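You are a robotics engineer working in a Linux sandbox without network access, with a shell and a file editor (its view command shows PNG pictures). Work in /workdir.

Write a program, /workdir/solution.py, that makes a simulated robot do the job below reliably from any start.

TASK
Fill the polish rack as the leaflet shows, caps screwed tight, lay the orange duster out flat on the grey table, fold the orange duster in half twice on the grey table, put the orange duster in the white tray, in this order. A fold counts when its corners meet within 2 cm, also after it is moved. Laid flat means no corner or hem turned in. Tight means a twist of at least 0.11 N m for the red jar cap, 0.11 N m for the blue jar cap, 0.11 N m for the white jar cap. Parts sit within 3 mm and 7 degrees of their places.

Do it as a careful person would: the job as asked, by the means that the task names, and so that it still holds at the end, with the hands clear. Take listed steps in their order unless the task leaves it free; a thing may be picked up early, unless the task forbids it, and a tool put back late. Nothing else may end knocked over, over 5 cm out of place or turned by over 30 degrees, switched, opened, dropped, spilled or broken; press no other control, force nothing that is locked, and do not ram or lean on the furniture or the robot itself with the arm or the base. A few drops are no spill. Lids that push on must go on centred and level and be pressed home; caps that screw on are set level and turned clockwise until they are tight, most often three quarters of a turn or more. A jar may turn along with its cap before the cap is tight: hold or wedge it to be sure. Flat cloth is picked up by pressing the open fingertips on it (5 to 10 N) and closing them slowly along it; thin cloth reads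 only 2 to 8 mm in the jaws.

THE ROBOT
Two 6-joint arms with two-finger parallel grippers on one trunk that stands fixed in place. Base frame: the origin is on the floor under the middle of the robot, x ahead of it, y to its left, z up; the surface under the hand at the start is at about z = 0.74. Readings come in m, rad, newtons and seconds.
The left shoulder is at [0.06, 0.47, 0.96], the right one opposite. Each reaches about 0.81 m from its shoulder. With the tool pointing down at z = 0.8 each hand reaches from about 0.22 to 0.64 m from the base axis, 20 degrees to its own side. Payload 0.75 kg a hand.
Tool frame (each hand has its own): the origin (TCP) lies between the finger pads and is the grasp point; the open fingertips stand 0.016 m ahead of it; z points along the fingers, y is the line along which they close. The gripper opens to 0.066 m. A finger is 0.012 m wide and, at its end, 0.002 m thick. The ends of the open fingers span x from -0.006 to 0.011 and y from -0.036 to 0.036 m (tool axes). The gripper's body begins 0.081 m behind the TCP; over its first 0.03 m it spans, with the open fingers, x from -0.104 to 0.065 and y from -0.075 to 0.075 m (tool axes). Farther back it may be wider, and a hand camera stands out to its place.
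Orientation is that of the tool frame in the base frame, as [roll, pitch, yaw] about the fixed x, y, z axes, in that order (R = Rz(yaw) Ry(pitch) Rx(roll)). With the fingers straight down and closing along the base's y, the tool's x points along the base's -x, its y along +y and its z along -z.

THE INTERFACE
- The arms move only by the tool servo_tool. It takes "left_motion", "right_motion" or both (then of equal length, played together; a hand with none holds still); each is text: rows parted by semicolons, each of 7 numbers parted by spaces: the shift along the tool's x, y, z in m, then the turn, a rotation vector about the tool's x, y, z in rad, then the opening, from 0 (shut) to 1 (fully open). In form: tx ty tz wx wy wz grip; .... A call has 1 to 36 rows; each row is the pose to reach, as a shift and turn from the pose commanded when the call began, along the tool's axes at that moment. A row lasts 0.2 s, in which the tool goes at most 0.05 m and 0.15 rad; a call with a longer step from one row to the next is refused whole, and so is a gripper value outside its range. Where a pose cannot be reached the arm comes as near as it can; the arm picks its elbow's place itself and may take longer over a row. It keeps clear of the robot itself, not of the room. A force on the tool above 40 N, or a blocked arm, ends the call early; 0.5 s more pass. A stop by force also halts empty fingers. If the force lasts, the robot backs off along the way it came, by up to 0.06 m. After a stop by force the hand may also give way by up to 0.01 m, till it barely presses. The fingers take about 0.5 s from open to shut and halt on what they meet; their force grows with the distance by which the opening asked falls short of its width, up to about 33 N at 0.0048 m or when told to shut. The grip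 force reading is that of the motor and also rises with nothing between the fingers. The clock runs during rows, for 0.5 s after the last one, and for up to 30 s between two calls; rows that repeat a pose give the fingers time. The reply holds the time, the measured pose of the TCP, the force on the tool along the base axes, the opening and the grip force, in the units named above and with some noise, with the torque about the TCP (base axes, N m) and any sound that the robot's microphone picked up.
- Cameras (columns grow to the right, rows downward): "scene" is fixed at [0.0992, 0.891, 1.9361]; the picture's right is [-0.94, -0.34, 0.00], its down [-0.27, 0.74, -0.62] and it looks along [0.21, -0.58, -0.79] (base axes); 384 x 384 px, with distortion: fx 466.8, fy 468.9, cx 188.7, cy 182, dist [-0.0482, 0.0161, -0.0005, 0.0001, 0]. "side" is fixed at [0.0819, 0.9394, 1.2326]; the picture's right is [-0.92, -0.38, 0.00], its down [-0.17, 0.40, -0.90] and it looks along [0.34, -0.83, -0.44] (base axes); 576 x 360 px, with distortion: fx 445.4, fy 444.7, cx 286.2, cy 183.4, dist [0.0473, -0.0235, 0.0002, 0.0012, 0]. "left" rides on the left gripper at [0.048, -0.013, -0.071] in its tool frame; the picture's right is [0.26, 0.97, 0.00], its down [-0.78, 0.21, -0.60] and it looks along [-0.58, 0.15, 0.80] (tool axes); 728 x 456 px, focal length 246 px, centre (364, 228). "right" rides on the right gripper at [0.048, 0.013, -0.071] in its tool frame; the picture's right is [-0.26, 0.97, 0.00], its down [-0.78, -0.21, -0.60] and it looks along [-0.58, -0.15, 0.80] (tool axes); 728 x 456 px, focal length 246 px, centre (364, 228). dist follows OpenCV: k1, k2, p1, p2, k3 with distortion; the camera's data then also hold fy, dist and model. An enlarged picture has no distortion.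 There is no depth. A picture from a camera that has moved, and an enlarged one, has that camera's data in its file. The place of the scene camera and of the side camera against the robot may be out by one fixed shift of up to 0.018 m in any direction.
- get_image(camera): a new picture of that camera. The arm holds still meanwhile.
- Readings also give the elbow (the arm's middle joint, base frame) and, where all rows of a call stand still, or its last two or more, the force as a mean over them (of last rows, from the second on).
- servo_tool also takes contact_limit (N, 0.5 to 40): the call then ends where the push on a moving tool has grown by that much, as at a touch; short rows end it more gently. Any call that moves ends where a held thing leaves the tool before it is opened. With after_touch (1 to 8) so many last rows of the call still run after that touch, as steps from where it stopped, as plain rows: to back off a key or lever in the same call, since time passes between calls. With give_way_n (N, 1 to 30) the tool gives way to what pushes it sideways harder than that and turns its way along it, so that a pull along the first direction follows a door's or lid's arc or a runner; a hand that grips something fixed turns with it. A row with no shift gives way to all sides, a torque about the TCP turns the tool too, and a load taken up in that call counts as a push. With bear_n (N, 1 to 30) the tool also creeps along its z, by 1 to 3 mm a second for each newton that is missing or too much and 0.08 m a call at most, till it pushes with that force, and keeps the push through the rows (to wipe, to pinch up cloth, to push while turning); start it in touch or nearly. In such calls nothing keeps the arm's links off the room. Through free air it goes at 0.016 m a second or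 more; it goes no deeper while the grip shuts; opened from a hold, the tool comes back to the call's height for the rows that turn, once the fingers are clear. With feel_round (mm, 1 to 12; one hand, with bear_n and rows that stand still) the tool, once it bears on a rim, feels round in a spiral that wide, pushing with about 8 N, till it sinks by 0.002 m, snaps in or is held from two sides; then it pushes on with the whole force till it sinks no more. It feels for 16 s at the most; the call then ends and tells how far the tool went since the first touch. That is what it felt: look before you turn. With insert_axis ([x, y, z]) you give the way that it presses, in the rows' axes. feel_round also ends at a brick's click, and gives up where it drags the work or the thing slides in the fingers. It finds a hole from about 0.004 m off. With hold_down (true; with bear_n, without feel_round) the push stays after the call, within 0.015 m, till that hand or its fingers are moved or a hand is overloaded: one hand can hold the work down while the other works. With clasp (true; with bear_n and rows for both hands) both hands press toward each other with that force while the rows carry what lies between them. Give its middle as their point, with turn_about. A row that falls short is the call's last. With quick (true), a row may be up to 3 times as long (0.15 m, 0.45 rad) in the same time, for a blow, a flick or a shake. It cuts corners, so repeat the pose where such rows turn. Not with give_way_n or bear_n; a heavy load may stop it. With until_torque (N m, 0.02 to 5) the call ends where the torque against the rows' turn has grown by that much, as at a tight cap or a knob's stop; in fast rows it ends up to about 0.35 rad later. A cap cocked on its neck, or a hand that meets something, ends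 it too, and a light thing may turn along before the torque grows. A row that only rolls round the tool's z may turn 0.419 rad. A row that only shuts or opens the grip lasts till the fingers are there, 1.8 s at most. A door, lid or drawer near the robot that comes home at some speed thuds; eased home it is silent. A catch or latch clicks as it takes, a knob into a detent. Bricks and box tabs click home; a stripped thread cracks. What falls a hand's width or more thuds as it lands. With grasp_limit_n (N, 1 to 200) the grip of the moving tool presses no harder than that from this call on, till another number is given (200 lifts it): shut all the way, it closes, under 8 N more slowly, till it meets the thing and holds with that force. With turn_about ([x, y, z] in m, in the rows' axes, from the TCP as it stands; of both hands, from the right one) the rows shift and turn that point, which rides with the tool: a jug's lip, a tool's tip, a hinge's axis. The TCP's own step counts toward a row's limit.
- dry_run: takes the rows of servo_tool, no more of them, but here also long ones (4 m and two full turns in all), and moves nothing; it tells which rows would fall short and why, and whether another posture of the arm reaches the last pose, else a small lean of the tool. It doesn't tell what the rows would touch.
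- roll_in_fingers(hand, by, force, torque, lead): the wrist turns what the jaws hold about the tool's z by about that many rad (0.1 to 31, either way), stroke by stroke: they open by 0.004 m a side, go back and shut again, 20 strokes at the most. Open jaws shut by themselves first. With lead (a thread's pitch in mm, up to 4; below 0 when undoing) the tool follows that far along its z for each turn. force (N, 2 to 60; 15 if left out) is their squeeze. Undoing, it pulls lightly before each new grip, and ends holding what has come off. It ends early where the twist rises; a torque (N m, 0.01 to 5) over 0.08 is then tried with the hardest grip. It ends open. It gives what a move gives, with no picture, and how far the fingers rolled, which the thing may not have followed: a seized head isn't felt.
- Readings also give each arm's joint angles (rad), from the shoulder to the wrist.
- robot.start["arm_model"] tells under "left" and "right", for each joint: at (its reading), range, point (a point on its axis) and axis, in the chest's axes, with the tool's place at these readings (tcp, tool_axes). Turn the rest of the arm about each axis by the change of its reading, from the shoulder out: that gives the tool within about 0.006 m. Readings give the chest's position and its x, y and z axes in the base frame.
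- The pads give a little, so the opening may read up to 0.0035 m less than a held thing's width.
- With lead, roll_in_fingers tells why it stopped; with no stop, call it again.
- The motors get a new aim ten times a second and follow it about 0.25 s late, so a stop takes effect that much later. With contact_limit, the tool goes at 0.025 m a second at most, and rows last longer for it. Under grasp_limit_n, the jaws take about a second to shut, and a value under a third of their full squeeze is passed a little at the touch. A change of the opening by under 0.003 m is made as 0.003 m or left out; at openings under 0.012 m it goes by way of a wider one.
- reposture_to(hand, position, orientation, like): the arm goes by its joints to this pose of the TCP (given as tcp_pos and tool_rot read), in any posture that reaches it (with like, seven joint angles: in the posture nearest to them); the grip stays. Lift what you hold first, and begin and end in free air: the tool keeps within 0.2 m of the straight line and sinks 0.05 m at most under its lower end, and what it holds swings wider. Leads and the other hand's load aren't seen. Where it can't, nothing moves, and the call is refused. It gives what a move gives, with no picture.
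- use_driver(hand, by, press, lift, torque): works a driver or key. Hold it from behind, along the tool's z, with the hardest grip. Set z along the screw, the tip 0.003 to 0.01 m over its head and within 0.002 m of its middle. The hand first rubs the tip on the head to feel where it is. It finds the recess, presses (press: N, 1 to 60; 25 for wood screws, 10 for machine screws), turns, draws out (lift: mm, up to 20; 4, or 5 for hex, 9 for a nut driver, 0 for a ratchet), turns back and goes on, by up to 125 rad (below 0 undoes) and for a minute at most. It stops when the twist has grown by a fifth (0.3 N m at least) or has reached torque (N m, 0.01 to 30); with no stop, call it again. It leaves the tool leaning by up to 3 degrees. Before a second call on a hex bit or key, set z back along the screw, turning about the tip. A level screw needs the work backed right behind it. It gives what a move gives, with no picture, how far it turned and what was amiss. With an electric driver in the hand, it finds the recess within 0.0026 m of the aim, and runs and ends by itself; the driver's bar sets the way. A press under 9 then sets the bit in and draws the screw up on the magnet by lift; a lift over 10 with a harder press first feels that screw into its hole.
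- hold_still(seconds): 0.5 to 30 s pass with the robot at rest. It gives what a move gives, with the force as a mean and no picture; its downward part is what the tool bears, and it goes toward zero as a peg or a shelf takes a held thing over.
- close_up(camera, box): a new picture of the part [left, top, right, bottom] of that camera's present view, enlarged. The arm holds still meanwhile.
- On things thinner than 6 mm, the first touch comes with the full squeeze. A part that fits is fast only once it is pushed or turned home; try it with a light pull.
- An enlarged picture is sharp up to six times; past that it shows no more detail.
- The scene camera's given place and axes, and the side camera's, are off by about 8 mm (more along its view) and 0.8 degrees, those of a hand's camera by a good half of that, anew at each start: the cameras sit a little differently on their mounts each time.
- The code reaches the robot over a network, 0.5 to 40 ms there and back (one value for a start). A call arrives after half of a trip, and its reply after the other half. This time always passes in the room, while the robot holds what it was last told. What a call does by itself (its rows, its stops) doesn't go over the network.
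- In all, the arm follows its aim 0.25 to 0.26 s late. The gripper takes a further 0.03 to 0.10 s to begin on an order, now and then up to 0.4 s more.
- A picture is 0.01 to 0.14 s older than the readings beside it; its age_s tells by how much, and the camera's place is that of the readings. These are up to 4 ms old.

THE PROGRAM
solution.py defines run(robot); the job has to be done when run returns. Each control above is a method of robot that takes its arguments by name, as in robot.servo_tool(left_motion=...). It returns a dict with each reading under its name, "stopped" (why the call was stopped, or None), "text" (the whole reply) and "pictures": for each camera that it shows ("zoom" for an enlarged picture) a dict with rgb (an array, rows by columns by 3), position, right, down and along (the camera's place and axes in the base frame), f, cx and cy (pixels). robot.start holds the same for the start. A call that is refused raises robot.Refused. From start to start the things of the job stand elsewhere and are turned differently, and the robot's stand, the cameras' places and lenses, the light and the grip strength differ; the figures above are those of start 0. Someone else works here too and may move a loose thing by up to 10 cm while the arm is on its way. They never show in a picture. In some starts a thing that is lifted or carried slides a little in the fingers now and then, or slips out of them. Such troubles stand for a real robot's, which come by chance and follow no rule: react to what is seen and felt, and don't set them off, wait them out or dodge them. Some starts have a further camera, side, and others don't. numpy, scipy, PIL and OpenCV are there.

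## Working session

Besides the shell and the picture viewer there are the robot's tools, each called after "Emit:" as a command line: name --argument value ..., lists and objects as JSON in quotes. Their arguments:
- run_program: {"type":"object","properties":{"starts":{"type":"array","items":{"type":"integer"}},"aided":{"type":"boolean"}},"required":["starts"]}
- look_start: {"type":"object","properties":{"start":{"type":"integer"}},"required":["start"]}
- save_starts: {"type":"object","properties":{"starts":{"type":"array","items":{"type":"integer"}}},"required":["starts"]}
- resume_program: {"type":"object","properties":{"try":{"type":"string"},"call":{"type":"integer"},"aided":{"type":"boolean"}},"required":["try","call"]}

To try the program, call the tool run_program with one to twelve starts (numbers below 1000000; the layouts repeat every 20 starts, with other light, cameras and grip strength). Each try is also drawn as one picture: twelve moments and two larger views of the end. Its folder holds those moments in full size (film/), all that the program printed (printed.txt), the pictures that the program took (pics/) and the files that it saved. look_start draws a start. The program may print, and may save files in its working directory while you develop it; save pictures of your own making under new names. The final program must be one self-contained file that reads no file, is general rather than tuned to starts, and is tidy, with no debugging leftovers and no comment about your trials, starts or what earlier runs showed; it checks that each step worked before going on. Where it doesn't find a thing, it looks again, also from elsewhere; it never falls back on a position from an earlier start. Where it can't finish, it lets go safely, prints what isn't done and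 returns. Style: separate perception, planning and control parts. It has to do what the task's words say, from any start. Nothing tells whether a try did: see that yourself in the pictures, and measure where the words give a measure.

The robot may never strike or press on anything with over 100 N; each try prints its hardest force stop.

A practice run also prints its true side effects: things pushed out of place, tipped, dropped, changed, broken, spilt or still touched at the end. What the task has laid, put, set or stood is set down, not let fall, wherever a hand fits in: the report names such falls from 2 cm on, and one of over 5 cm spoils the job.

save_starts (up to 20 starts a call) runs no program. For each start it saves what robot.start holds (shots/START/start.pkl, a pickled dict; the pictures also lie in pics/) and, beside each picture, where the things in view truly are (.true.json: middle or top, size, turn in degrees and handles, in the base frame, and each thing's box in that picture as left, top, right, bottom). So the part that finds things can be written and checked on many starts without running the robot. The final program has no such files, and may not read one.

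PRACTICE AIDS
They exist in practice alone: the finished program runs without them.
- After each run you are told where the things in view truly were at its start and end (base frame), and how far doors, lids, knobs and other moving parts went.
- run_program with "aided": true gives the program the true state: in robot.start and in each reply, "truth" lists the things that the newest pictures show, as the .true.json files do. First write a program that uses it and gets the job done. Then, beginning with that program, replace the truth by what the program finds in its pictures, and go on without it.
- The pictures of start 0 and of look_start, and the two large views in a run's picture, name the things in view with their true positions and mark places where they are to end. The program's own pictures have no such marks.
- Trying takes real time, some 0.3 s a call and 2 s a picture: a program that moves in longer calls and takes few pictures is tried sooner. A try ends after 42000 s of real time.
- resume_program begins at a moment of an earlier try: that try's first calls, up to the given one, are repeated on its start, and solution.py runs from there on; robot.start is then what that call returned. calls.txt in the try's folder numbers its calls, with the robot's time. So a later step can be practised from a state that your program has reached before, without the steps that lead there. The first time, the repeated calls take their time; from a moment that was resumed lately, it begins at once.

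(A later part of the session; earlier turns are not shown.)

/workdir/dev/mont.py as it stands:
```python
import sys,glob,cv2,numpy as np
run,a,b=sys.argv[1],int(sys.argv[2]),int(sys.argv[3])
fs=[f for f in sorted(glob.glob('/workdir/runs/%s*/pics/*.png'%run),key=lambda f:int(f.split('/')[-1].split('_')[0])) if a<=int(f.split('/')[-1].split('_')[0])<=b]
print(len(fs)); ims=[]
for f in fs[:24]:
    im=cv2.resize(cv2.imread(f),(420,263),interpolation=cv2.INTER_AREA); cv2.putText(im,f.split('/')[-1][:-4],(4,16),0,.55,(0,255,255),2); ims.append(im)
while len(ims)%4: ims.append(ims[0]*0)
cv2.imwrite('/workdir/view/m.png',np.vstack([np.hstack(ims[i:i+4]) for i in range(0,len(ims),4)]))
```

View /workdir/view/m.png

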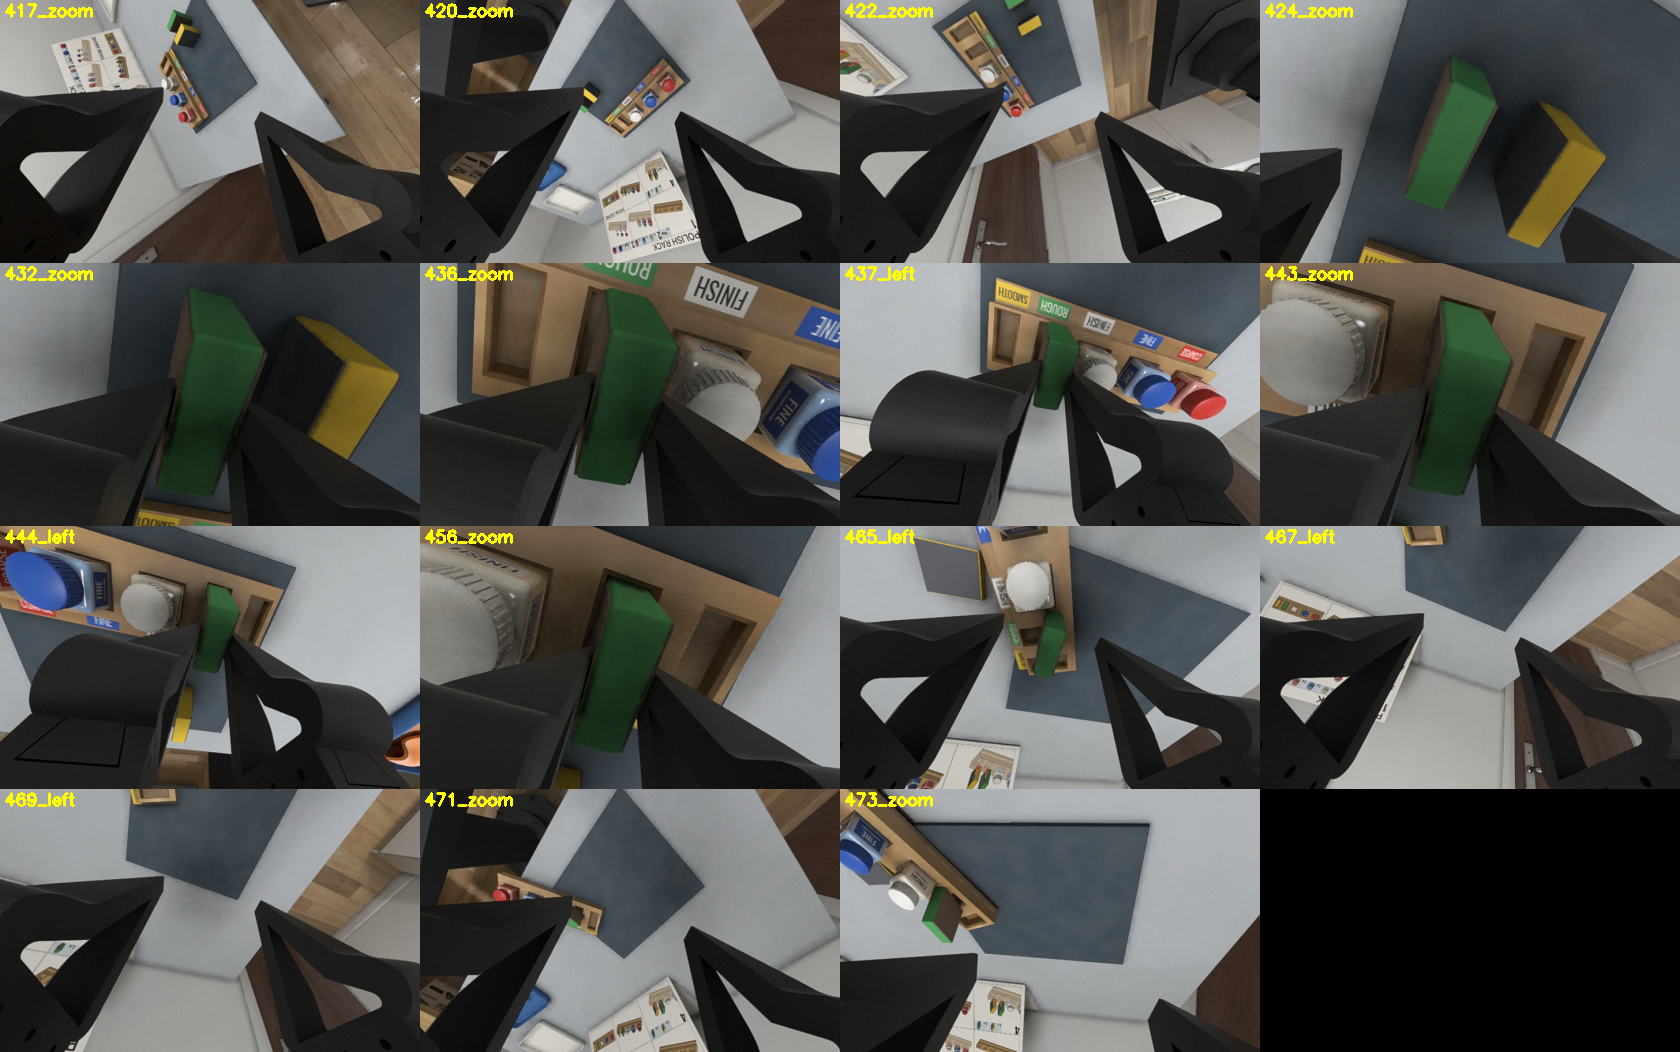

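```bash
cd /workdir && cat src/e_parts.py src/i_grips.py; awk 'NR>1 && $2-p>12 && $2<900{print prev, $0} {p=$2; prev=$0}' runs/127_start660/calls.txt; ls runs/127_start660/pics | grep png | sort -n | awk -F_ '$1>330 && $1<560{printf "%s ", $0}' | sed 's/.png//g; s/_zoom/z/g; s/_left/l/g; s/_right/r/g'
```

```text
# ======================================================================================
# Perception: jars, caps and blocks
# ======================================================================================

@dataclass
class Form:
    """A part's model, which stands on the origin, and how it may be held."""
    shape: Shape
    size: tuple
    turns: int
    shoulder: float
    bite: float

    @property
    def points(self):
        return np.vstack(self.shape.solids)


JAR = Form(Shape([rounded_box(0.034, 0.034, 0.0417, 0.0034), np.vstack([ring(0.0115, 0.0417), ring(0.0105, 0.053)])],
                 [ring(0.0105, 0.053)]), (0.034, 0.034, 0.053), turns=4, shoulder=0.0417, bite=0.019)
CAP = Form(Shape([np.vstack([ring(0.0154, 0), ring(0.0154, 0.0102), ring(0.0151, 0.0133), ring(0.0128, 0.015)])],
                 [ring(0.0151, 0.0133)], 0.0015), (0.031, 0.031, 0.015), turns=24, shoulder=0.015, bite=0.011)
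BLOCK = Form(Shape([rounded_box(0.046, 0.0174, 0.056, 0.002)], [rectangle(0, 0, 0.0457, 0.0163, 0.0555)]),
             (0.046, 0.018, 0.056), turns=2, shoulder=0.056, bite=0.02)
# How far a cap reaches down over the jar's neck when it is set on, and when it is tight.
CAP_SET, CAP_TIGHT = 0.006, 0.0105
THREAD_LEAD = 0.0033 / (2 * np.pi)


@dataclass(eq=False)
class Part:
    """One of the things that go into the rack; its tint is given as a middle and a spread."""
    name: str
    form: Form
    pocket: str
    tint: tuple
    spread: tuple
    frame: np.ndarray = None


def leaflet_parts():
    """The parts in the order in which the leaflet puts them in."""
    return [Part("coarse jar", JAR, "coarse", (0.33, -0.09, -0.1), (0.09, 0.06, 0.35)),
            Part("fine jar", JAR, "fine", (-0.12, 0.13, 0.05), (0.06, 0.06, 0.3)),
            Part("finish jar", JAR, "finish", (0.03, -0.1, 0.12), (0.04, 0.045, 0.3)),
            Part("red cap", CAP, "coarse", (0.95, -0.09, -0.6), (0.2, 0.1, 0.45)),
            Part("blue cap", CAP, "fine", (-0.31, 0.56, -0.55), (0.12, 0.12, 0.4)),
            Part("white cap", CAP, "finish", (0.02, -0.035, 0.22), (0.04, 0.04, 0.2)),
            Part("rough block", BLOCK, "rough", (-0.57, -0.53, -0.5), (0.12, 0.12, 0.45)),
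            Part("smooth block", BLOCK, "smooth", (0.18, -1.08, -0.25), (0.12, 0.2, 0.45))]


def top_candidates(views, part, place, reach, taken):
    """Places at which the views show a patch of the part's colour at the height of its top, likeliest first."""
    chart = Chart(place - reach - 0.03, place + reach + 0.03, MAT + part.form.size[2] - 0.002, 0.002)
    votes, voters = 0.0, 0.6
    for view in views:
        seen = view.sees(chart.points)
        votes += seen * np.exp(-0.5 * norm((view.tints(chart.points) - part.tint) / part.spread) ** 2)
        voters += seen
    share = ((votes / voters) ** 1.5).astype(np.float32)
    score = cv2.GaussianBlur(share, (0, 0), 3) - 0.7 * cv2.GaussianBlur(share, (0, 0), 9)
    for outline in taken:
        cv2.fillConvexPoly(score, cv2.convexHull(chart.cells(outline).astype(np.int32)), 0)
    peaks = (score == cv2.dilate(score, np.ones((13, 13)))) & (score > max(0.015, 0.3 * score.max()))
    return chart.points[peaks][np.argsort(-score[peaks])[:3]]


def resting_poses(form, place):
    """Ways to stand at a place: upright on the mat or the table, or tipped as on the mat's edge."""
    yaws = [0] if form is CAP else np.arange(0, 2 * np.pi / form.turns - 0.01, np.radians(11.25))
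    tilts = [(MAT, np.zeros(3)), (TABLE, np.zeros(3))]
    tilts += [(TABLE, slope * heading(angle)) for slope in ((0.22, 0.38) if form is CAP else (0.24,))
              for angle in np.radians(np.arange(0, 360, 45))]
    poses = []
    for yaw, (ground, tilt) in itertools.product(yaws, tilts):
        turn = rot(tilt) @ rot(yaw * Z)
        lowest = (form.shape.solids[0] @ turn[2]).min()
        poses.append(pose(turn, at_height(place - turn[:, 2] * form.size[2], ground - lowest)))
    return poses


def best_pose(views, form, guesses, like=np.eye(4), tilt=0.3):
    """Slides the guessed poses about over the pictures' edges, then fits the most promising ones."""
    shifts = Chart((-0.014, -0.014), (0.015, 0.015), 0, 0.002).points.reshape(-1, 1, 3)
    support = np.zeros((len(guesses), len(shifts)))
    for view in views:
        blur = max(1.0, 0.001 * view.focal / norm(guesses[0][:3, 3] - view.eye))
        field = line_field(view.rgb / view.white(), blur) * view.clear[..., None]
        for k, guess in enumerate(guesses):
            points, directions = form.shape.edges(apply(inv(guess), view.eye))
            ends = view.project(apply(guess, [points, points + 1e-3 * directions]))
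            found = pixels(field, view.project(apply(guess, points) + shifts))
            support[k] += (found * line_vectors(ends[1] - ends[0])).sum(axis=2).mean(axis=1)
    starts = [shifted(guesses[k], shifts[np.argmax(support[k]), 0]) for k in np.argsort(-support.max(axis=1))[:5]]
    best = max((fit_shape(views, form.shape, start, (0.004, 0.003, 0.002, 0.0015), (0.02, 0.02, 0.02, tilt, tilt, 0.3))
                for start in starts), key=lambda fit: fit.merit)
    best.frame = turned_like(form, best.frame, like)
    return best


def turned_like(form, frame, like):
    """Of all the poses in which the part looks the same, the one that is nearest to `like`."""
    spin = bearing(frame[:3, :3].T @ like[:3, 0])
    return frame @ pose(rot((spin if form is CAP else spin - wrap(spin, 2 * np.pi / form.turns)) * Z))


def fit_in_hand(view, form, expected):
    """The pose of a held part, which may have slid or swivelled between the jaws."""
    jaw_axis = np.abs(view.tool[:3, 1] @ expected[:3, :3])
    slack = (0.01,) * 3 + ((0.1,) * 3 if form is CAP else tuple(0.004 + 0.2 * jaw_axis ** 2))
    pads, fits = view.tool @ pose(position=0.01 * Z), []
    for swivel, slide in itertools.product((0, -0.17, 0.17, -0.38, 0.38, -0.65, 0.65), (0, 0.005, -0.005)):
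        start = pads @ nudge([0, 0, slide, 0, swivel, 0]) @ inv(pads) @ expected
        fits.append(fit_shape([view], form.shape, start, (0.004, 0.0025, 0.0015, 0.001), slack))
        if fits[-1].matched > 0.8:
            break
    best = max(fits, key=lambda fit: fit.matched - 8 * norm(fit.frame[:3, 3] - expected[:3, 3]))
    best.frame = turned_like(form, best.frame, expected)
    return best


def fit_in_seat(view, part, seat):
    """The pose of a part that stands in or just over its seat, or None if the view shows no such part."""
    starts = [shifted(seat, rise * Z) for rise in (0, 0.005, 0.01)]
    floor = seat[2, 3] - 1 if part.form is CAP else seat[2, 3] + RACK_TOP - RACK_FLOOR + 0.002
    best = max((fit_shape([view], part.form.shape, start, (0.003, 0.002, 0.0012), (0.003, 0.003, 0.02, 0.05, 0.05, 0.1), floor)
                for start in starts), key=lambda fit: fit.merit)
    if best.matched < 0.62 or best.visible < 0.3 or norm((inv(seat) @ best.frame)[:2, 3]) > 0.004:
        return None
    return best.frame


def rests_on_table(form, frame):
    lowest = apply(frame, form.points)[:, 2].min()
    return TABLE - 0.009 < lowest < MAT + 0.009


def find_part(views, part, place, reach, taken):
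    """The pose of a loose part within reach of a place and outside the outlines that are taken, or None."""
    fits = [best_pose(views, part.form, resting_poses(part.form, top))
            for top in top_candidates(views, part, place, reach, taken)]
    fits = [fit for fit in fits if fit.visible > 0.4 and fit.matched > 0.4 and rests_on_table(part.form, fit.frame)]
    if not fits:
        return None
    frame = max(fits, key=lambda fit: fit.merit).frame
    if angle_between(frame[:3, 2], Z) < 0.11:
        upright = turning(frame[:3, 2], Z) @ frame[:3, :3]
        return pose(upright, apply(frame, part.form.size[2] * Z) - part.form.size[2] * Z)
    return frame


def solid_boxes(form, frame):
    """Boxes that stand on the part's frame and together enclose it."""
    return [(frame, (*np.ptp(solid[:, :2], axis=0), solid[:, 2].max())) for solid in form.shape.solids]


PAD = np.array([0.002, 0.0, FINGERTIP])
PALM = np.array(list(itertools.product(np.linspace(-0.104, 0.065, 9), np.linspace(-0.075, 0.075, 7), [-0.081])))


def hand_points(opening):
    """Points all over the fingers and the underside of the gripper's body."""
    depths = np.r_[FINGERTIP, np.arange(0.012, -0.06, -0.006)]
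    halves, thicknesses = (np.interp(-depths, -FINGER[:, 0], FINGER[:, k]) for k in (1, 2))
    fingers = [[PAD[0] + x * half, side * (opening / 2 + y * thick), z] for z, half, thick in zip(depths, halves, thicknesses)
               for x in (-1, 0, 1) for y in (0, 0.5, 1) for side in (-1, 1)]
    return np.vstack([fingers, PALM])


def clearance(points, boxes):
    """The least distance from the points to any of the (frame, size) boxes, which stand on their frames."""
    gaps = [norm(np.maximum(np.abs(apply(inv(frame), points) - size[2] / 2 * Z) - np.divide(size, 2), 0)).min(axis=-1, initial=1.0)
            for frame, size in boxes]
    return np.min(gaps, axis=0, initial=1.0)


@dataclass
class Grip:
    """A way to hold a part: the tool's pose in the part's frame, the width held and the jaws' opening beforehand."""
    tool: np.ndarray
    width: float
    opening: float


def grips_on(form):
    """The ways to take a part by its sides, each with a cost."""
    quarters = max(4, form.turns)
    for k, lean, play in itertools.product(range(quarters), (0, -0.2, 0.2, -0.4, 0.4), (0.012, 0.007)):
        turn = downward(2 * np.pi * k / quarters, lean)
        width = form.size[1 - k % 2]
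        pinched = (form.shoulder - form.bite / 2) * Z
        pad = FINGERTIP * Z if form is CAP else PAD
        tool = pose(turn, pinched - turn @ (pad - (form.bite / 2 - 0.004 * abs(lean)) * Z))
        yield abs(lean) + 30 * (0.012 - play) + 2 * (width > 0.04), Grip(tool, width, width + play)


def squared_in_jaws(held, grip):
    """A part's pose in the tool's frame once the flat jaws have centred it and turned it square."""
    middle = apply(grip.tool, PAD - 0.008 * Z)
    turn = turning(held[:3, :3] @ grip.tool[:3, 1], Y) @ held[:3, :3]
    return pose(turn, apply(held, middle) * [1, 0, 1] - turn @ middle)


def nearest_reachable(arm, frame):
    """The pose itself, or else the same with the fingers leaned outward as little as will do."""
    for lean in np.arange(0, 1.0, 0.04):
        turn = rot(lean * heading(arm.bearing_to(frame[:3, 3]) - np.pi / 2)) @ frame[:3, :3]
        leaned = pose(turn, apply(frame, PAD) - turn @ PAD)
        if arm.reaches(leaned, 0.01):
            return leaned
    raise Setback(f"the {arm.side} hand cannot reach {np.round(frame[:3, 3], 2)}")


def posture_cost(arm, frame):
    """Grows toward the end of the arm's reach and of the wrist's roll; endless where the pose is out of reach."""
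    if not (arm.reaches(frame, 0.03) and arm.reaches(shifted(frame, 0.05 * Z), -0.02)):
        return np.inf
    joints = arm.solve(frame)
    return 0.08 * joints[5] ** 2 + 2 * max(0, arm.low[2] + 0.35 - joints[2])


def crowding(tool, opening, boxes):
    """Grows as the hand comes near any of the boxes; endless where it would touch."""
    gap = clearance(apply(tool, hand_points(opening)), boxes)
    return np.inf if gap < 0.0015 else 80 * max(0, 0.007 - gap)


def choose_turn(arm, form, seat, grip, roll, boxes):
    """The cost and pose of the best among the turns in which a held part fits its seat.

    Jaws that close across the rack are preferred, since a jar that catches on a rim then cannot swivel in them.
    """
    options = []
    for k in range(form.turns):
        turned = seat @ pose(rot(2 * np.pi * k / form.turns * Z))
        tool = turned @ grip.tool
        along = abs(tool[:3, 1] @ seat[:3, 1]) if form is JAR else 0.0
        options.append((posture_cost(arm, tool) + 0.1 * abs(arm.solve(tool)[5] - roll) + 0.7 * along, turned))
    options.sort(key=lambda option: option[0])
    return min(((cost + 0.5 * crowding(turned @ grip.tool, grip.width + 0.006, boxes), turned) for cost, turned in options[:4]),
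               key=lambda option: option[0])


def choose_grip(arm, part, seat, boxes):
    """The best grip for taking a part and setting it into its seat."""
    best = (np.inf, None)
    for cost, grip in sorted(grips_on(part.form), key=lambda option: option[0]):
        taking = part.frame @ grip.tool
        cost += posture_cost(arm, taking) + 6 * abs(taking[2, 1]) * (part.form is CAP)
        if cost < best[0]:
            cost += crowding(taking, grip.opening, boxes)
        if cost < best[0]:
            cost += choose_turn(arm, part.form, seat, grip, arm.solve(taking)[5], boxes)[0]
            best = min(best, (cost, grip), key=lambda option: option[0])
    if best[1] is None:
        raise Setback(f"there is no way to take the {part.name}")
    return best[1]


def lowest_crossing(arm, goal, load, boxes):
    """The lowest level way over to a goal on which the hand and its load (points in the tool's frame) keep clear."""
    here, ways = arm.tool, []
    points = np.vstack([load, hand_points(arm.opening)])
    across = np.cross(Z, goal[:3, 3] - here[:3, 3])
    for swerve in (0, -0.25, 0.25, -0.5, 0.5):
        middle = shifted(arm.true_tool(arm.route([goal], 2)[0], arm.errors), swerve * across)
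        tools = [arm.true_tool(joints, arm.errors) for joints in arm.route([middle, goal], 16)]
        swept = np.vstack([apply(pose(tool[:3, :3], tool[:3, 3] * [1, 1, 0]), points) for tool in [here, *tools]])
        for z in np.arange(max(here[2, 3], goal[2, 3]), TABLE + 0.2, 0.005):
            if clearance(swept[swept[:, 2] + z < TABLE + 0.09] + z * Z, boxes) > 0.011:
                break
        way = [pose(frame[:3, :3], at_height(frame[:3, 3], z)) for frame in (here, middle, goal)]
        if all(arm.reaches(frame, -0.02) for frame in way):
            ways.append((z + 0.02 * abs(swerve), way))
    if not ways:
        raise Setback("there is no clear way to the rack")
    return min(ways, key=lambda option: option[0])[1]


80 149.4 s close_up 81 165.8 s servo_tool
347l 348z 351z 363z 367z 368l 375z 407l 408z 410z 421z 425z 426l 430z 439l 440z 443l 444z 446l 447z 449z 451z 453z 455z 463z 468z 469l 473z 474l 478z 479l 489z 494l 495z 497z 507z 511z 512l 518z 523l 524z 526l 528l 531r 534r 536r 539r 549r 551r 553r 
```

```bash
cd /workdir && python3 dev/mont.py 127_start660 407 525
```

```text
34
```

View /workdir/view/m.png

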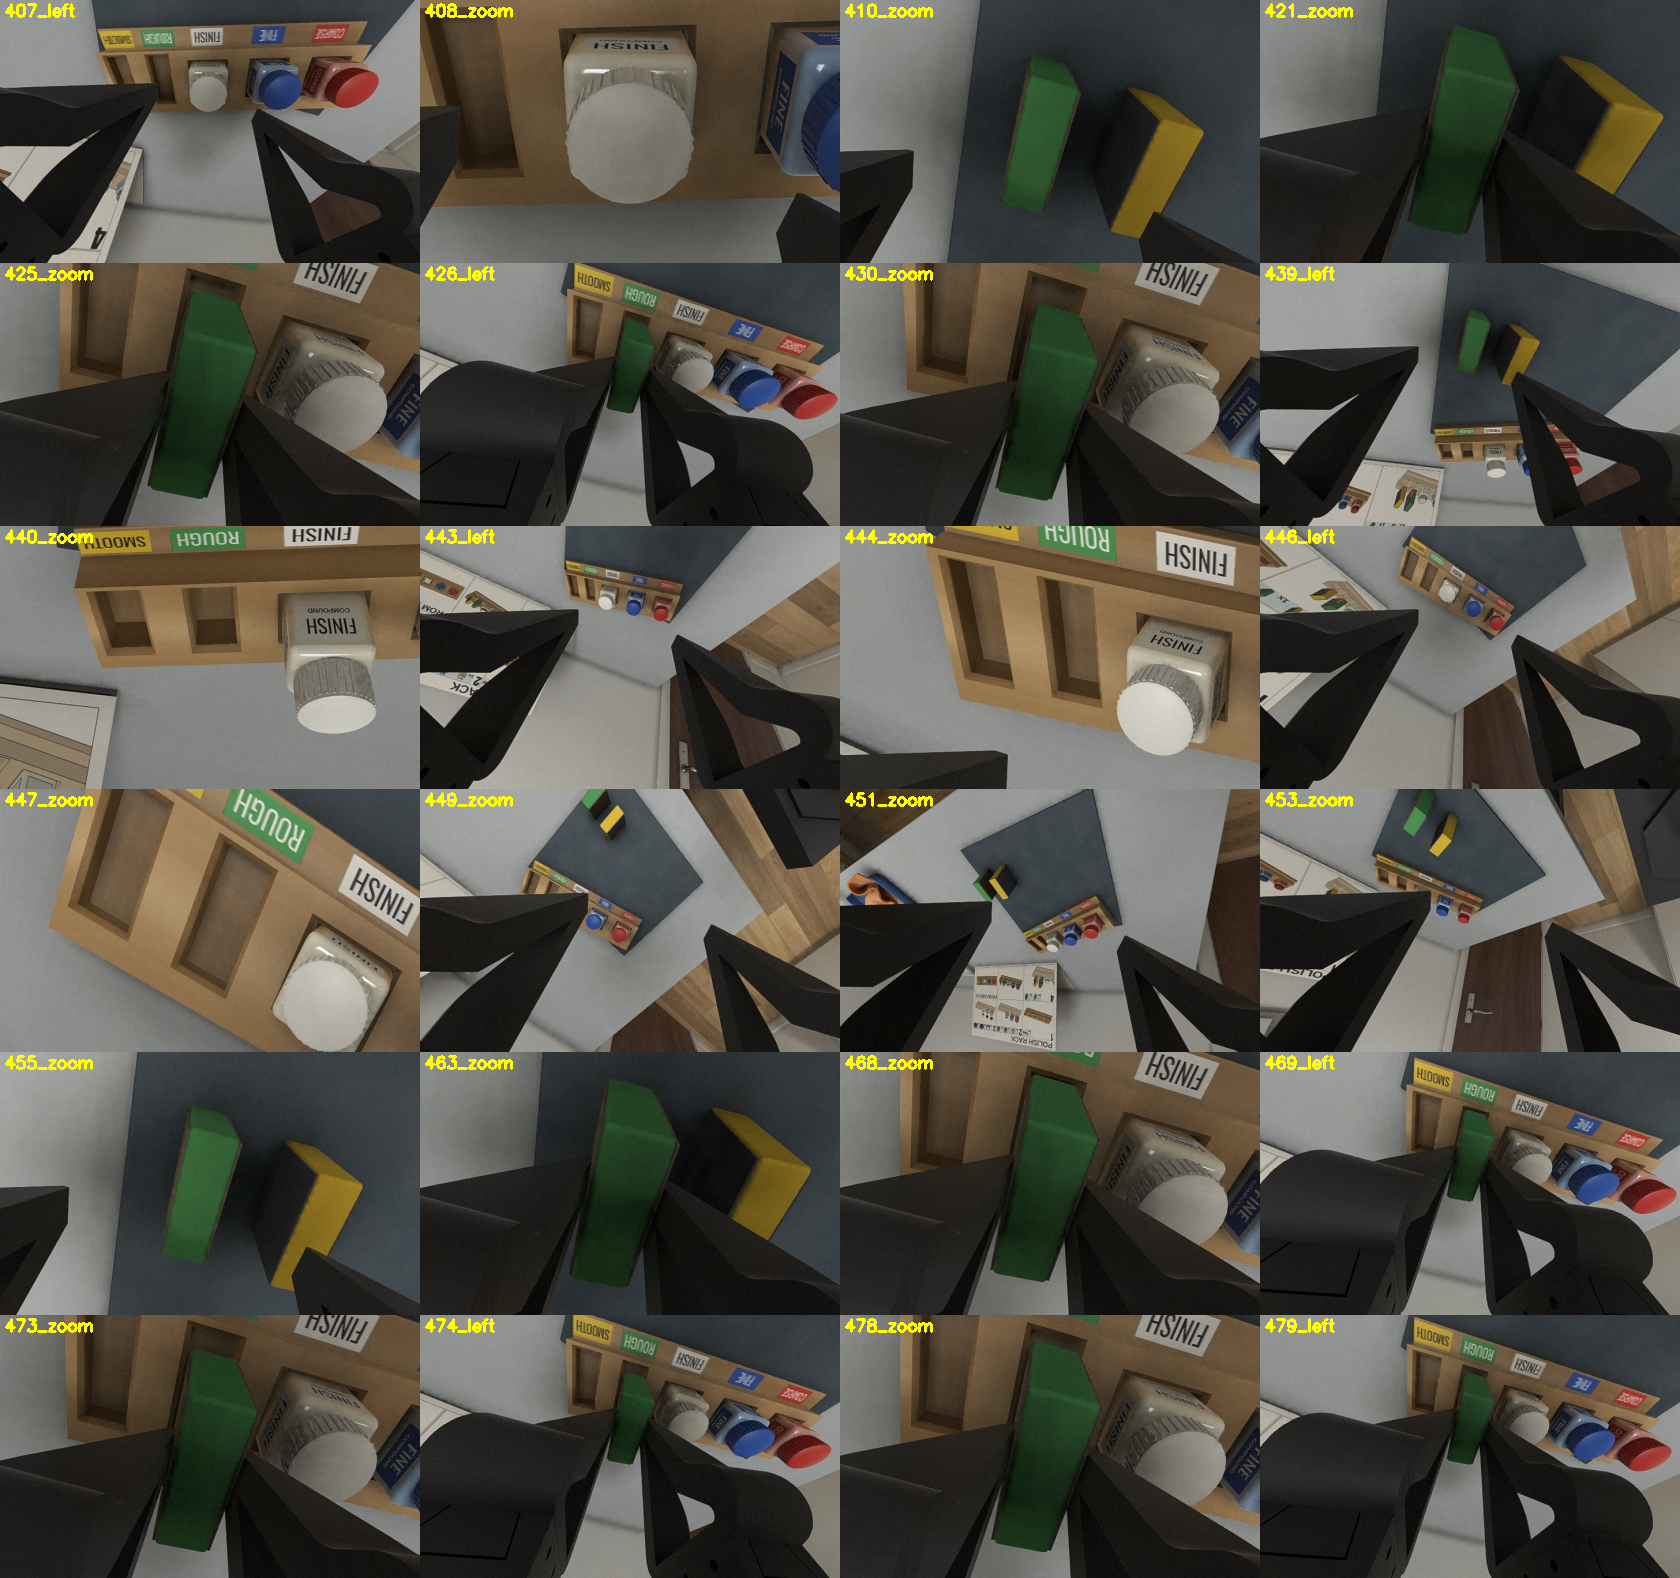

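```bash
cd /workdir && cat dev/t80.py; sed -n 1,149p src/b_control.py; sed -n 110,289p src/c_views.py; cat src/d_rack.py
```

```text
"""re-creates calibration, surveys and gate views of a final-build try from its pics: t80.py RUNDIR..."""
import sys,glob,json,pickle,os; sys.path.insert(0,'/workdir/dev')
import hx; hx.source(globals())
from PIL import Image
S0=pickle.load(open(glob.glob('/workdir/shots/*/start.pkl')[0],'rb'))
def picture(f):
    p=json.load(open(f[:-4]+'.json')); p['rgb']=np.array(Image.open(f).convert('RGB')); return p
def view(f,arm):
    p=picture(f); arm.reported=camera_pose(p)@inv(arm.mount); arm.joints=arm.inverse(arm.reported); return View(p,arm)
def main(d):
    F=sorted([f for f in glob.glob(d+'/pics/*.png') if '/000_' not in f],key=lambda f:int(os.path.basename(f).split('_')[0])); kind=[f[:-4].split('_')[-1] for f in F]
    L,R=Arm('left',S0),Arm('right',S0); A={'left':L,'right':R}
    g=RACK.guesses(view(F[0],L),[0.5,.35,MAT],.28)[0]; r=RACK.spot(view(F[1],L),g); frames={RACK:rack_pose(*r[:2,3],bearing(r[:3,0]))}
    k1=kind.index('right')
    def sight(arm,fs,pat,free,S):
        m=[9]
        for f in fs:
            v=view(f,arm); fr=pat.spot(v,frames[pat])
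            if fr is not None: S.append((v,pat,v.project(apply(fr,pat.marks)))); m=calibrate(arm,S,frames,free)
        return len(S),np.sort(m)[-2:].round(1)
    a=sight(L,F[2:12],RACK,RACK,[]); S=[]; b=sight(R,F[12:k1],RACK,None,S)
    k2=kind.index('zoom',k1); v=view(F[k2-1],R); ray=v.camera[:3,:3]@inv(R.mount)[:3,:3]@SIGHT_LINE; frames[DISH]=find_tray(v,DISH,v.eye+ray*(TABLE-v.eye[2])/ray[2],.15)
    k3=k2
    while k3<k2+7 and picture(F[k3])['position'][1]<frames[DISH][1,3]+.22: k3+=1
    c=sight(R,F[k2:k3],DISH,DISH,S); print(d,a,b,c,flush=True)
    k4=kind.index('right',k3); os.makedirs(d+'/v',exist_ok=True); n=lambda k:int(os.path.basename(F[k]).split('_')[0])
    for k in range(k4,len(F)-1):
        if kind[k]=='zoom'==kind[k+1]:
            j=k-1
            while n(j)-n(j-1)<=4 and k-j<2: j-=1
            vs=[view(F[i],A[kind[i]]) for i in range(j,k)]; st=Spread(vs,TABLE+.012); tray=n(k)-n(max([i for i in range(k) if kind[i]=='zoom']))<45
            if tray: st=Spread(vs,TABLE+.016)
            t=st.axis(heading(np.pi/2-.1)); o=t+np.cross(Z,t); corner=st.outline[np.argmax(st.outline@o)]-.004*o-.002*Z
            V=[min((view(F[i],arm) for arm in(L,R)),key=lambda v:norm(v.project(corner+.008*Z)-PICTURE/2)) for i in(k,k+1)]
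            hx.dump((list(zip((20,110),V)),None,corner,t,'tow' if tray else 'shove'),d+'/v/%04di.ins'%n(k))
    pickle.dump((L.errors,R.errors),open(d+'/errors.pkl','wb'))
if __name__=='__main__':
    for d in sys.argv[1:]:
        try: main(d)
        except Exception as e: print(d,'FAILED',repr(e))
# ======================================================================================
# Control
# ======================================================================================

JOINTS = [0, 1, 3, 4, 5, 6]
FRICTION = np.array([2.0, 15.0, 6.5, 1.5, 3.0, 2.0]) / 1000
JOINT_RATE = 1.2
ROW_SECONDS = 0.2
MOST_ROWS = 27


class Arm:
    """One arm's kinematics, its calibration and its latest readings."""

    def __init__(self, side, start):
        model = start["arm_model"][side]
        points = np.array(model["point"])[JOINTS] + start["chest position"]
        self.side = side
        self.sense = np.sign(model["axis"][0][2])
        self.shoulder = points[1]
        self.upper = norm(points[2] - points[1])
        self.fore = norm(points[4] - points[2])
        self.hand = norm(np.add(model["tcp"], start["chest position"]) - points[4])
        self.crook = angle_between(points[2] - points[1], Z) * np.sign(points[2][0] - points[1][0]) - model["at"][1]
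        self.low, self.high = np.array(model["range"])[JOINTS].T + [[0.04], [-0.04]]
        self.low[2], self.low[4] = self.crook + 0.3, 0.15
        self.errors = np.zeros(15)
        self.lag, self.friction, self.reversals = np.zeros(6), FRICTION, np.zeros(6)
        self.read(start)
        self.grip = min(1.0, self.opening / FULL_OPENING)
        self.mount = inv(self.reported) @ camera_pose(start["pictures"][side])

    def read(self, reply):
        turn = Rotation.from_euler("xyz", reply[self.side + "_tool_rot"]).as_matrix()
        self.reported = pose(turn, reply[self.side + "_tcp_pos"])
        self.joints = self.inverse(self.reported)
        if reply[self.side + "_joint angles"][JOINTS[4]] < 0:
            self.joints = wrap(self.joints * [1, 1, 1, 1, -1, 1] + [0, 0, 0, np.pi, 0, np.pi])
        self.opening = reply[self.side + "_opening"]
        self.force = np.array(reply[self.side + "_ft_force"])
        self.twist = reply[self.side + "_moment"][2]

    def forward(self, q):
        waist = rot(self.sense * q[0] * Z)
        elbow = self.shoulder + waist @ rot((q[1] + self.crook) * Y) @ Z * self.upper
        forearm = waist @ rot((q[1] + q[2]) * Y)
        tool = forearm @ rot(self.sense * q[3] * Z) @ rot(q[4] * Y) @ rot(self.sense * q[5] * Z)
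        return pose(tool, elbow + forearm[:, 2] * self.fore + tool[:, 2] * self.hand)

    def inverse(self, frame):
        wrist = frame[..., :3, 3] - self.hand * frame[..., :3, 2] - self.shoulder
        cosine = (norm(wrist) ** 2 - self.upper ** 2 - self.fore ** 2) / (2 * self.upper * self.fore)
        waist, bend = bearing(wrist.T), np.arccos(np.clip(cosine, -1, 1))
        rise = angle_between(wrist, Z) - np.arctan2(self.fore * np.sin(bend), self.upper + self.fore * np.cos(bend))
        rest = Rotation.from_euler("yz", np.transpose([rise + bend, waist])).inv().as_matrix() @ frame[..., :3, :3]
        return np.transpose([self.sense * waist, rise - self.crook, bend + self.crook,
                             self.sense * bearing(rest[..., 2].T), angle_between(rest[..., 2], Z),
                             self.sense * np.arctan2(rest[..., 2, 1], -rest[..., 2, 0])])

    def true_tool(self, joints, errors):
        """The errors are six joint offsets, a shift of the whole arm and a twist of the camera's mount."""
        return shifted(self.forward(joints + errors[:6]), errors[6:9])

    def true_mount(self, errors):
        return nudge(errors[9:]) @ self.mount

    @property
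    def tool(self):
        return self.true_tool(self.joints, self.errors)

    def solve(self, frame):
        """The joint readings at which the tool truly has this pose."""
        return self.inverse(shifted(frame, -self.errors[6:9])) - self.errors[:6]

    def reaches(self, frame, margin=0.05, swing=1.7):
        """Whether the joints stay this far within their limits, and the forearm rolls by less than `swing`."""
        joints = self.solve(frame)
        return np.all((joints > self.low + margin) & (joints < self.high - margin), axis=-1) & (np.abs(joints[..., 3]) < swing)

    def bearing_to(self, point):
        return bearing(np.asarray(point)[:2] - self.shoulder[:2])

    def route(self, frames, count):
        """Joint readings for `count` even steps through the frames, along straight lines where the wrist allows it."""
        frames, ends, route = [self.tool, *frames], [self.joints, *map(self.solve, frames)], []
        for progress in np.linspace(0, len(frames) - 1, count + 1)[1:]:
            k = min(int(progress), len(frames) - 2)
            a, b, share = frames[k], frames[k + 1], progress - k
            joints = ends[k] + share * (ends[k + 1] - ends[k])
            if min(ends[k][4], ends[k + 1][4]) > 0.45 and abs(ends[k + 1][3] - ends[k][3]) < 1.0:
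                turn = rot(rotvec(turning(a[:3, 2], b[:3, 2])) * share) @ a[:3, :3]
                joints[:5] = self.solve(pose(turn, a[:3, 3] + share * (b[:3, 3] - a[:3, 3])))[:5]
            route.append(np.clip(joints, np.minimum(self.low, self.joints), self.high))
        return np.array(route)

    def durations(self, route, speed, turn_rate):
        """The seconds that each step of a route takes."""
        joints = np.vstack([self.joints, route])
        tools = np.array([self.forward(row) for row in joints])
        shifts, turns = np.diff(tools[:, :3, 3], axis=0), rotvec(tools[:-1, :3, :3].swapaxes(1, 2) @ tools[1:, :3, :3])
        return np.max([norm(shifts) / speed, norm(turns) / turn_rate, np.abs(np.diff(joints, axis=0)).max(axis=1) / JOINT_RATE], axis=0)

    def rows_for_one_call(self, route):
        """How much of a route fits in one call, whose rows must neither turn too far nor need too much halving."""
        turns = [self.forward(joints)[:3, :3] for joints in [self.joints, *route[:MOST_ROWS]]]
        whole, steps = (norm([rotvec(a.T @ b) for a, b in pairs]) for pairs in (itertools.product(turns[:1], turns[1:]), zip(turns, turns[1:])))
        rows = np.cumsum(2 ** np.ceil(np.log2(np.maximum(steps / 0.135, 1))))
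        return max(1, int(np.sum((np.maximum.accumulate(whole) < 2.0) & (rows <= MOST_ROWS))))

    def lead(self, route):
        """How far each command has to run ahead of the route to overcome the joints' friction."""
        resting = np.abs(route - self.joints).max(axis=0) < 0.0003
        lag, leads = np.where(resting, np.clip(self.lag, -self.friction / 2, self.friction / 2), self.lag), []
        for step in np.diff(np.vstack([self.joints, route]), axis=0):
            lag = np.clip(lag + step * self.friction / 0.0008, -self.friction, self.friction)
            leads.append(lag)
        return np.array(leads)

    def note_arrival(self, start, former_lag, goal, lead):
        """Corrects the lag after a free move, and learns the friction from short moves in which a joint turned back."""
        short = np.abs(goal - start).max() < 0.12
        if short:
            turned_back = former_lag * lead < -0.3 * self.friction ** 2
            self.reversals = self.reversals + turned_back
            gain = turned_back * np.maximum(0.15, 1 / (1.5 + self.reversals))
            overshoot = (self.joints - goal) * np.sign(lead)
            self.friction = np.clip(self.friction - gain * overshoot, 0.001, 2 * FRICTION + 0.003)
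        expected = np.clip(np.where(np.abs(self.joints - start) > 0.003, np.sign(lead), self.lag), -self.friction, self.friction)
        self.lag = expected + 0.25 * short * (self.lag - expected)

    def aimed(self, point, target, way):
        """The pose that has a point of the tool at the target, after a shift along the way and a swing across it.

        The swing is left to the wrist, which has less friction than the shoulder and the elbow.
        """
        joints = self.solve(shifted(self.tool, (target - apply(self.tool, point)) @ way * way))
        bend = joints[2] - self.joints[2]
        if abs(bend) < 0.014:
            joints += bend * np.array([0, 0.5, -1, 0, 0.5, 0])
        return self.swung(self.true_tool(joints, self.errors), point, target)

    def swung(self, frame, point, target):
        """A pose turned about the wrist so that a point of the tool lies in line with the target."""
        here, wrist = apply(frame, [point, -self.hand * Z])
        swing = turning(here - wrist, target - wrist)
        return pose(swing, wrist - swing @ wrist) @ frame


class Body:
        light = greys.sum(axis=1)
        return np.median(greys[light > 0.75 * np.percentile(light, 90)], axis=0)

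    def tints(self, points):
        """Red against green, blue against green, and brightness, as logarithms relative to the table's grey."""
        logs = np.log(self.colours(points) / self.white() + 0.02)
        return logs @ np.array([[1, -1, 0], [0, -1, 1], [1 / 3] * 3]).T

    def edges_near(self, points, directions, span):
        """Seeks the strongest edge across each model point, up to `span` metres to either side.

        Returns the places found, the normals there and the edges' strengths (zero where hidden).
        """
        where = self.project(points)
        tangents = unit(self.project(points + 1e-4 * directions) - where)
        normals = np.column_stack([-tangents[:, 1], tangents[:, 0]])
        width = max(1.5, span * self.focal / norm(points.mean(axis=0) - self.eye))
        steps = np.arange(-width - 1, width + 1.01, 0.5)
        lines = where[:, None] + steps[:, None] * normals[:, None]
        profile = sum(pixels(self.rgb, lines + k * tangents[:, None]) for k in (-1.5, 0, 1.5)) / 3
        slope = norm(profile[:, 2:] - profile[:, :-2]) * (pixels(self.clear, lines)[:, 1:-1] > 0)
        best = np.argmax(slope[:, 1:-1] * (1 - 0.3 * (steps[2:-2] / width) ** 2), axis=1) + 1
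        before, peak, after = (slope[np.arange(len(best)), best + k] for k in (-1, 0, 1))
        offset = steps[best + 1] + 0.5 * np.clip((before - after) / np.minimum(2 * (before + after - 2 * peak), -1e-6), -1, 1)
        summit = (peak >= np.maximum(before, after)) & (np.minimum(before, after) > 0)
        return where + offset[:, None] * normals, normals, peak * summit


@dataclass
class Shape:
    """A rigid thing's model: convex solids, which show their outlines, and closed lines on its upper side."""
    solids: list
    lines: list
    spacing: float = 0.002

    def edges(self, eye):
        """Points and directions along the edges that show from this place in the model's frame."""
        turn, found = turning(Z, -eye), []

        def flat(points):
            rays = (points - eye) @ turn
            return (rays[:, :2] / rays[:, 2:]).astype(np.float32)

        hulls = [solid[cv2.convexHull(flat(solid), returnPoints=False).ravel()] for solid in self.solids]
        outlines = [(hull, hulls[:k] + hulls[k + 1:]) for k, hull in enumerate(hulls)]
        outlines += [(line, [hull for hull in hulls if hull[:, 2].max() > line[0, 2] + 0.005]) for line in self.lines]
        for outline, covers in outlines:
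            points, directions = along_outline(outline, self.spacing)
            for cover in map(flat, covers):
                free = [cv2.pointPolygonTest(cover, point, False) < 0 for point in flat(points).tolist()]
                points, directions = points[free], directions[free]
            found.append((points, directions))
        return [np.vstack(lists) for lists in zip(*found)]


@dataclass
class Fit:
    """A model's pose, with the share of its edges that is in view and the share of these that the pictures bear out."""
    frame: np.ndarray
    visible: float = 0.0
    matched: float = 0.0

    @property
    def merit(self):
        return self.matched * min(self.visible, 0.7)


def fit_shape(views, shape, frame, spans, slack=(1,) * 6, floor=0.0):
    """Draws a model onto the pictures' edges, over ever shorter spans.

    `slack` tells how far it is likely to shift and turn about its own axes. What lies below `floor` is hidden.
    """
    start = frame
    for span in spans:
        samples, total, visible = [], 0, 0
        for view in views:
            points, directions = shape.edges(apply(inv(frame), view.eye))
            exposed = apply(frame, points)[:, 2] > floor
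            points, directions = points[exposed], directions[exposed]
            seen = view.sees(apply(frame, points)) if len(points) else np.zeros(0, bool)
            total, visible = total + len(points), visible + seen.sum()
            if seen.any():
                places, normals, strength = view.edges_near(apply(frame, points), directions @ frame[:3, :3].T, span)
                good = strength > FAINTEST_EDGE
                samples.append((view, points[good], places[good], normals[good], norm(frame[:3, 3] - view.eye) / view.focal))
        if sum(len(sample[1]) for sample in samples) < 20:
            return Fit(frame)

        def misses(twist):
            moved = frame @ nudge(twist)
            stray = inv(start) @ moved
            gaps = [((view.project(apply(moved, points)) - places) * normals).sum(axis=1) * size
                    for view, points, places, normals, size in samples]
            return np.r_[np.concatenate(gaps), 0.002 * np.r_[stray[:3, 3], cv2.Rodrigues(stray[:3, :3])[0].ravel()] / slack]

        def loss(squares):
            values = np.array([np.log1p(squares), 1 / (1 + squares), -1 / (1 + squares) ** 2])
            values[:, -6:] = [squares[-6:], np.ones(6), np.zeros(6)]
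            return values

        fit = least_squares(misses, np.zeros(6), loss=loss, f_scale=span / 5, x_scale=[0.01] * 3 + [0.2] * 3, max_nfev=12)
        frame = frame @ nudge(fit.x)
    sizes = np.concatenate([np.full(len(sample[1]), sample[4]) for sample in samples])
    return Fit(frame, visible / total, np.sum(np.abs(fit.fun[:-6]) < np.maximum(0.0006, 0.7 * sizes)) / visible)


class Chart:
    """A grid on a level plane, onto which pictures are laid as if seen from above."""

    def __init__(self, low, high, z, cell):
        self.low, self.z, self.cell = np.array(low[:2], float), z, cell
        xs, ys = (np.arange(a, b, cell) for a, b in zip(low[:2], high[:2]))
        self.points = np.stack([*np.meshgrid(xs, ys), np.full((len(ys), len(xs)), z)], axis=-1)

    def place(self, cells):
        flat = self.low + np.asarray(cells, float) * self.cell
        return np.concatenate([flat, np.full_like(flat[..., :1], self.z)], axis=-1)

    def cells(self, points):
        return (np.asarray(points)[..., :2] - self.low) / self.cell


@dataclass(eq=False)
class Pattern:
    """A low, boxy thing as it looks from above: its lines, six marks, its symmetry and how much a colour is like its own."""
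    name: str
    size: tuple
    shape: Shape
    marks: np.ndarray
    turns: int
    likeness: object

    def box(self, margin=0.0):
        return np.vstack([rectangle(0, 0, self.size[0] + 2 * margin, self.size[1] + 2 * margin, z) for z in (0, self.size[2])])

    def slide(self, view, screen, reach, guesses):
        """Slides each guessed pose over the picture, as both appear on the plane `screen`.

        Returns (guess, shift) pairs, first those that best meet the picture's lines on ground of the right colour.
        """
        chart = Chart([-reach - 0.18] * 2, [reach + 0.18] * 2, 0, 0.002)
        seen = view.sees(apply(screen, chart.points))
        colours = view.colours(apply(screen, chart.points)) / view.white() + 0.03
        lines = line_field(colours, 1.2) * cv2.erode(seen.astype(np.uint8), np.ones((7, 7)))[..., None]
        layers = np.dstack([lines, self.likeness(*np.moveaxis(colours, -1, 0)) * seen]).astype(np.float32)
        eye, (edges, directions), found = apply(inv(screen), view.eye), self.shape.edges(Z), []
        for guess in guesses:
            def cells(points):
                rays = apply(inv(screen) @ guess, points) - eye
                return np.clip((eye - rays * eye[2] / rays[:, 2:])[:, :2] / chart.cell + 90.5, 0, 180)

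            stencil = np.zeros((181, 181, 3), np.float32)
            for margin, weight in ((0.02, -0.04), (0.0, 0.02)):
                cv2.fillConvexPoly(stencil, cv2.convexHull(cells(self.box(margin)).astype(np.int32)), (0, 0, weight))
            columns, rows = cells(edges).astype(int).T
            stencil[rows, columns, :2] = line_vectors(cells(edges + 1e-3 * directions) - cells(edges))
            _, score, _, where = cv2.minMaxLoc(cv2.matchTemplate(layers, stencil, cv2.TM_CCORR))
            found.append((score, guess, screen[:3, :3] @ chart.place(np.add(where, 90))))
        return [match[1:] for match in sorted(found, key=lambda match: -match[0])]

    def guesses(self, view, place, reach):
        """The likeliest poses within reach of a place on the ground, from a view that looks down on it."""
        turned = [pose(rot(yaw * Z), place) for yaw in np.radians(np.arange(-180 / self.turns, 180 / self.turns, 4))]
        return [shifted(*match) for match in self.slide(view, pose(position=place + self.size[2] * Z), reach, turned)[:3]]

    def spot(self, view, frame):
        """The pose as this view alone gives it, or None; the camera may look some degrees astray."""
        def about_eye(turn):
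            return pose(turn, view.eye - turn @ view.eye)

        centre = apply(frame, self.size[2] * Z)
        sight = centre - view.eye
        guesses = [about_eye(rot(roll * unit(sight))) @ shifted(frame, farther * sight)
                   for roll in np.radians([-8, -4, 0, 4, 8]) for farther in (-0.06, 0, 0.06)]
        fits = [fit_shape([view], self.shape, about_eye(turning(sight, sight + shift)) @ guess, (0.006, 0.004, 0.003, 0.002, 0.0015))
                for guess, shift in self.slide(view, pose(turning(Z, -sight), centre), 0.1, guesses)[:4]]
        best = max(fits, key=lambda fit: fit.merit)
        return best.frame if best.visible > 0.45 and best.matched > 0.5 and best.frame[2, 2] > 0.97 else None


# ======================================================================================
# Perception: the rack, which also serves to calibrate the arms
# ======================================================================================

# The rack's frame lies on the mat, with x pointing away from the labels.
RACK_TOP = 0.026
RACK_SIZE = (0.082, 0.256, RACK_TOP)
RACK_FLOOR = 0.0105
POCKETS = {"coarse": 0.0955, "fine": 0.0355, "finish": -0.0245, "rough": -0.0725, "smooth": -0.1125}
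POCKET_X = 0.005
RACK_OUTLINE = rectangle(0, 0, *RACK_SIZE)
RACK_MOUTHS = [rectangle(POCKET_X, y, *((0.0392, 0.0392) if y > -0.05 else (0.0512, 0.0232)), RACK_TOP)
               for y in POCKETS.values()]
RACK_LABELS = [rectangle(-0.032, y, 0.014, 0.032, 0.0085) for y in POCKETS.values()]
RACK_BODY = np.vstack([rectangle(0.009, 0, 0.064, 0.256, z) for z in (RACK_TOP, 0)])
RACK_LEDGE = np.vstack([rectangle(-0.032, 0, 0.018, 0.256, z) for z in (0.008, 0)])
RACK_MARKS = np.vstack([RACK_BODY[:4], RACK_LABELS[0][:1], RACK_LABELS[-1][:1]])
# Where its sides are in shade the rack's upper edges stand out against the mat, elsewhere its whole outline does.
RACK_SHAPES = [Shape([], [RACK_BODY[:4], *RACK_MOUTHS, *RACK_LABELS], 0.003),
               Shape([RACK_BODY, RACK_LEDGE], RACK_MOUTHS + RACK_LABELS, 0.003)]
RACK = Pattern("rack", RACK_SIZE, RACK_SHAPES[0], RACK_MARKS, 1,
               lambda red, green, blue: np.clip(5 * (red - blue) / (red + blue), 0, 1))


def rack_pose(x, y, yaw):
    return pose(rot(yaw * Z), [x, y, MAT])


def refit_rack(view, rack, contents):
    """The rack's pose in a view, sought near its last pose and then farther off; None if the view does not show it.

    `contents` are clouds of points, in the rack's frame, round the things that hide parts of it.
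    """
    def fitted(guess):
        masked = copy.copy(view)
        masked.clear = view.clear.copy()
        for points in contents:
            masked.hide(apply(guess, points))
        return max((fit_shape([masked], shape, guess, (0.005, 0.003, 0.002, 0.0012), (0.02, 0.02, 0.02, 0.01, 0.01, 0.1))
                    for shape in RACK_SHAPES), key=lambda fit: fit.matched)

    fits = [fitted(rack)]
    if fits[0].matched < 0.62:
        turned = [rack @ pose(rot(yaw * Z)) for yaw in np.radians(np.arange(-12, 13, 3))]
        fits += [fitted(shifted(*match)) for match in RACK.slide(view, rack @ pose(position=RACK_TOP * Z), 0.02, turned)[:2]]
    fits = [fit for fit in fits if fit.visible > 0.12]
    if all(fit.matched < 0.5 for fit in fits):
        fits = [fit for fit in [fitted(RACK.guesses(view, at_height(rack[:3, 3], MAT), 0.14)[0])] if fit.visible > 0.45]
    best = max(fits, key=lambda fit: fit.matched, default=Fit(rack))
    return best.frame if best.matched >= 0.5 else None


def calibrate(arm, sightings, frames, free):
    """Fits the arm's errors, and the pose of the `free` pattern, to sightings; returns each sighting's misfit.

    A sighting is a view, a pattern and the pixels of its marks. `frames` holds the patterns' poses.
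    """
    slack = np.r_[0.02, 0.02, 0.02, 0.06, 0.06, 0.06, [0.01] * 3, [0.008] * 3, [0.01] * 3]
    slack[[0, 6, 7]] *= 0.1 if free is RACK else 2

    def placed(pattern, values):
        return frames[pattern] @ nudge([values[15], values[16], 0, 0, 0, values[17]]) if pattern is free else frames[pattern]

    def misses(values):
        errors, mount = values[:15], arm.true_mount(values[:15])
        pixel_misses = [(view.project(apply(placed(pattern, values), pattern.marks), arm.true_tool(view.joints, errors) @ mount @ view.aim)
                         - seen).ravel() * FOCAL / view.focal for view, pattern, seen in sightings]
        return np.r_[np.concatenate(pixel_misses), 0.5 * errors / slack, values[15:]]

    fit = least_squares(misses, np.r_[arm.errors, 0, 0, 0], x_scale=0.01)
    fit = least_squares(misses, fit.x, loss="cauchy", x_scale=0.01)
    arm.errors = fit.x[:15]
    frames.update({pattern: placed(pattern, fit.x) for pattern in frames})
    return np.abs(fit.fun[:-18]).reshape(len(sightings), -1).mean(axis=1)
```

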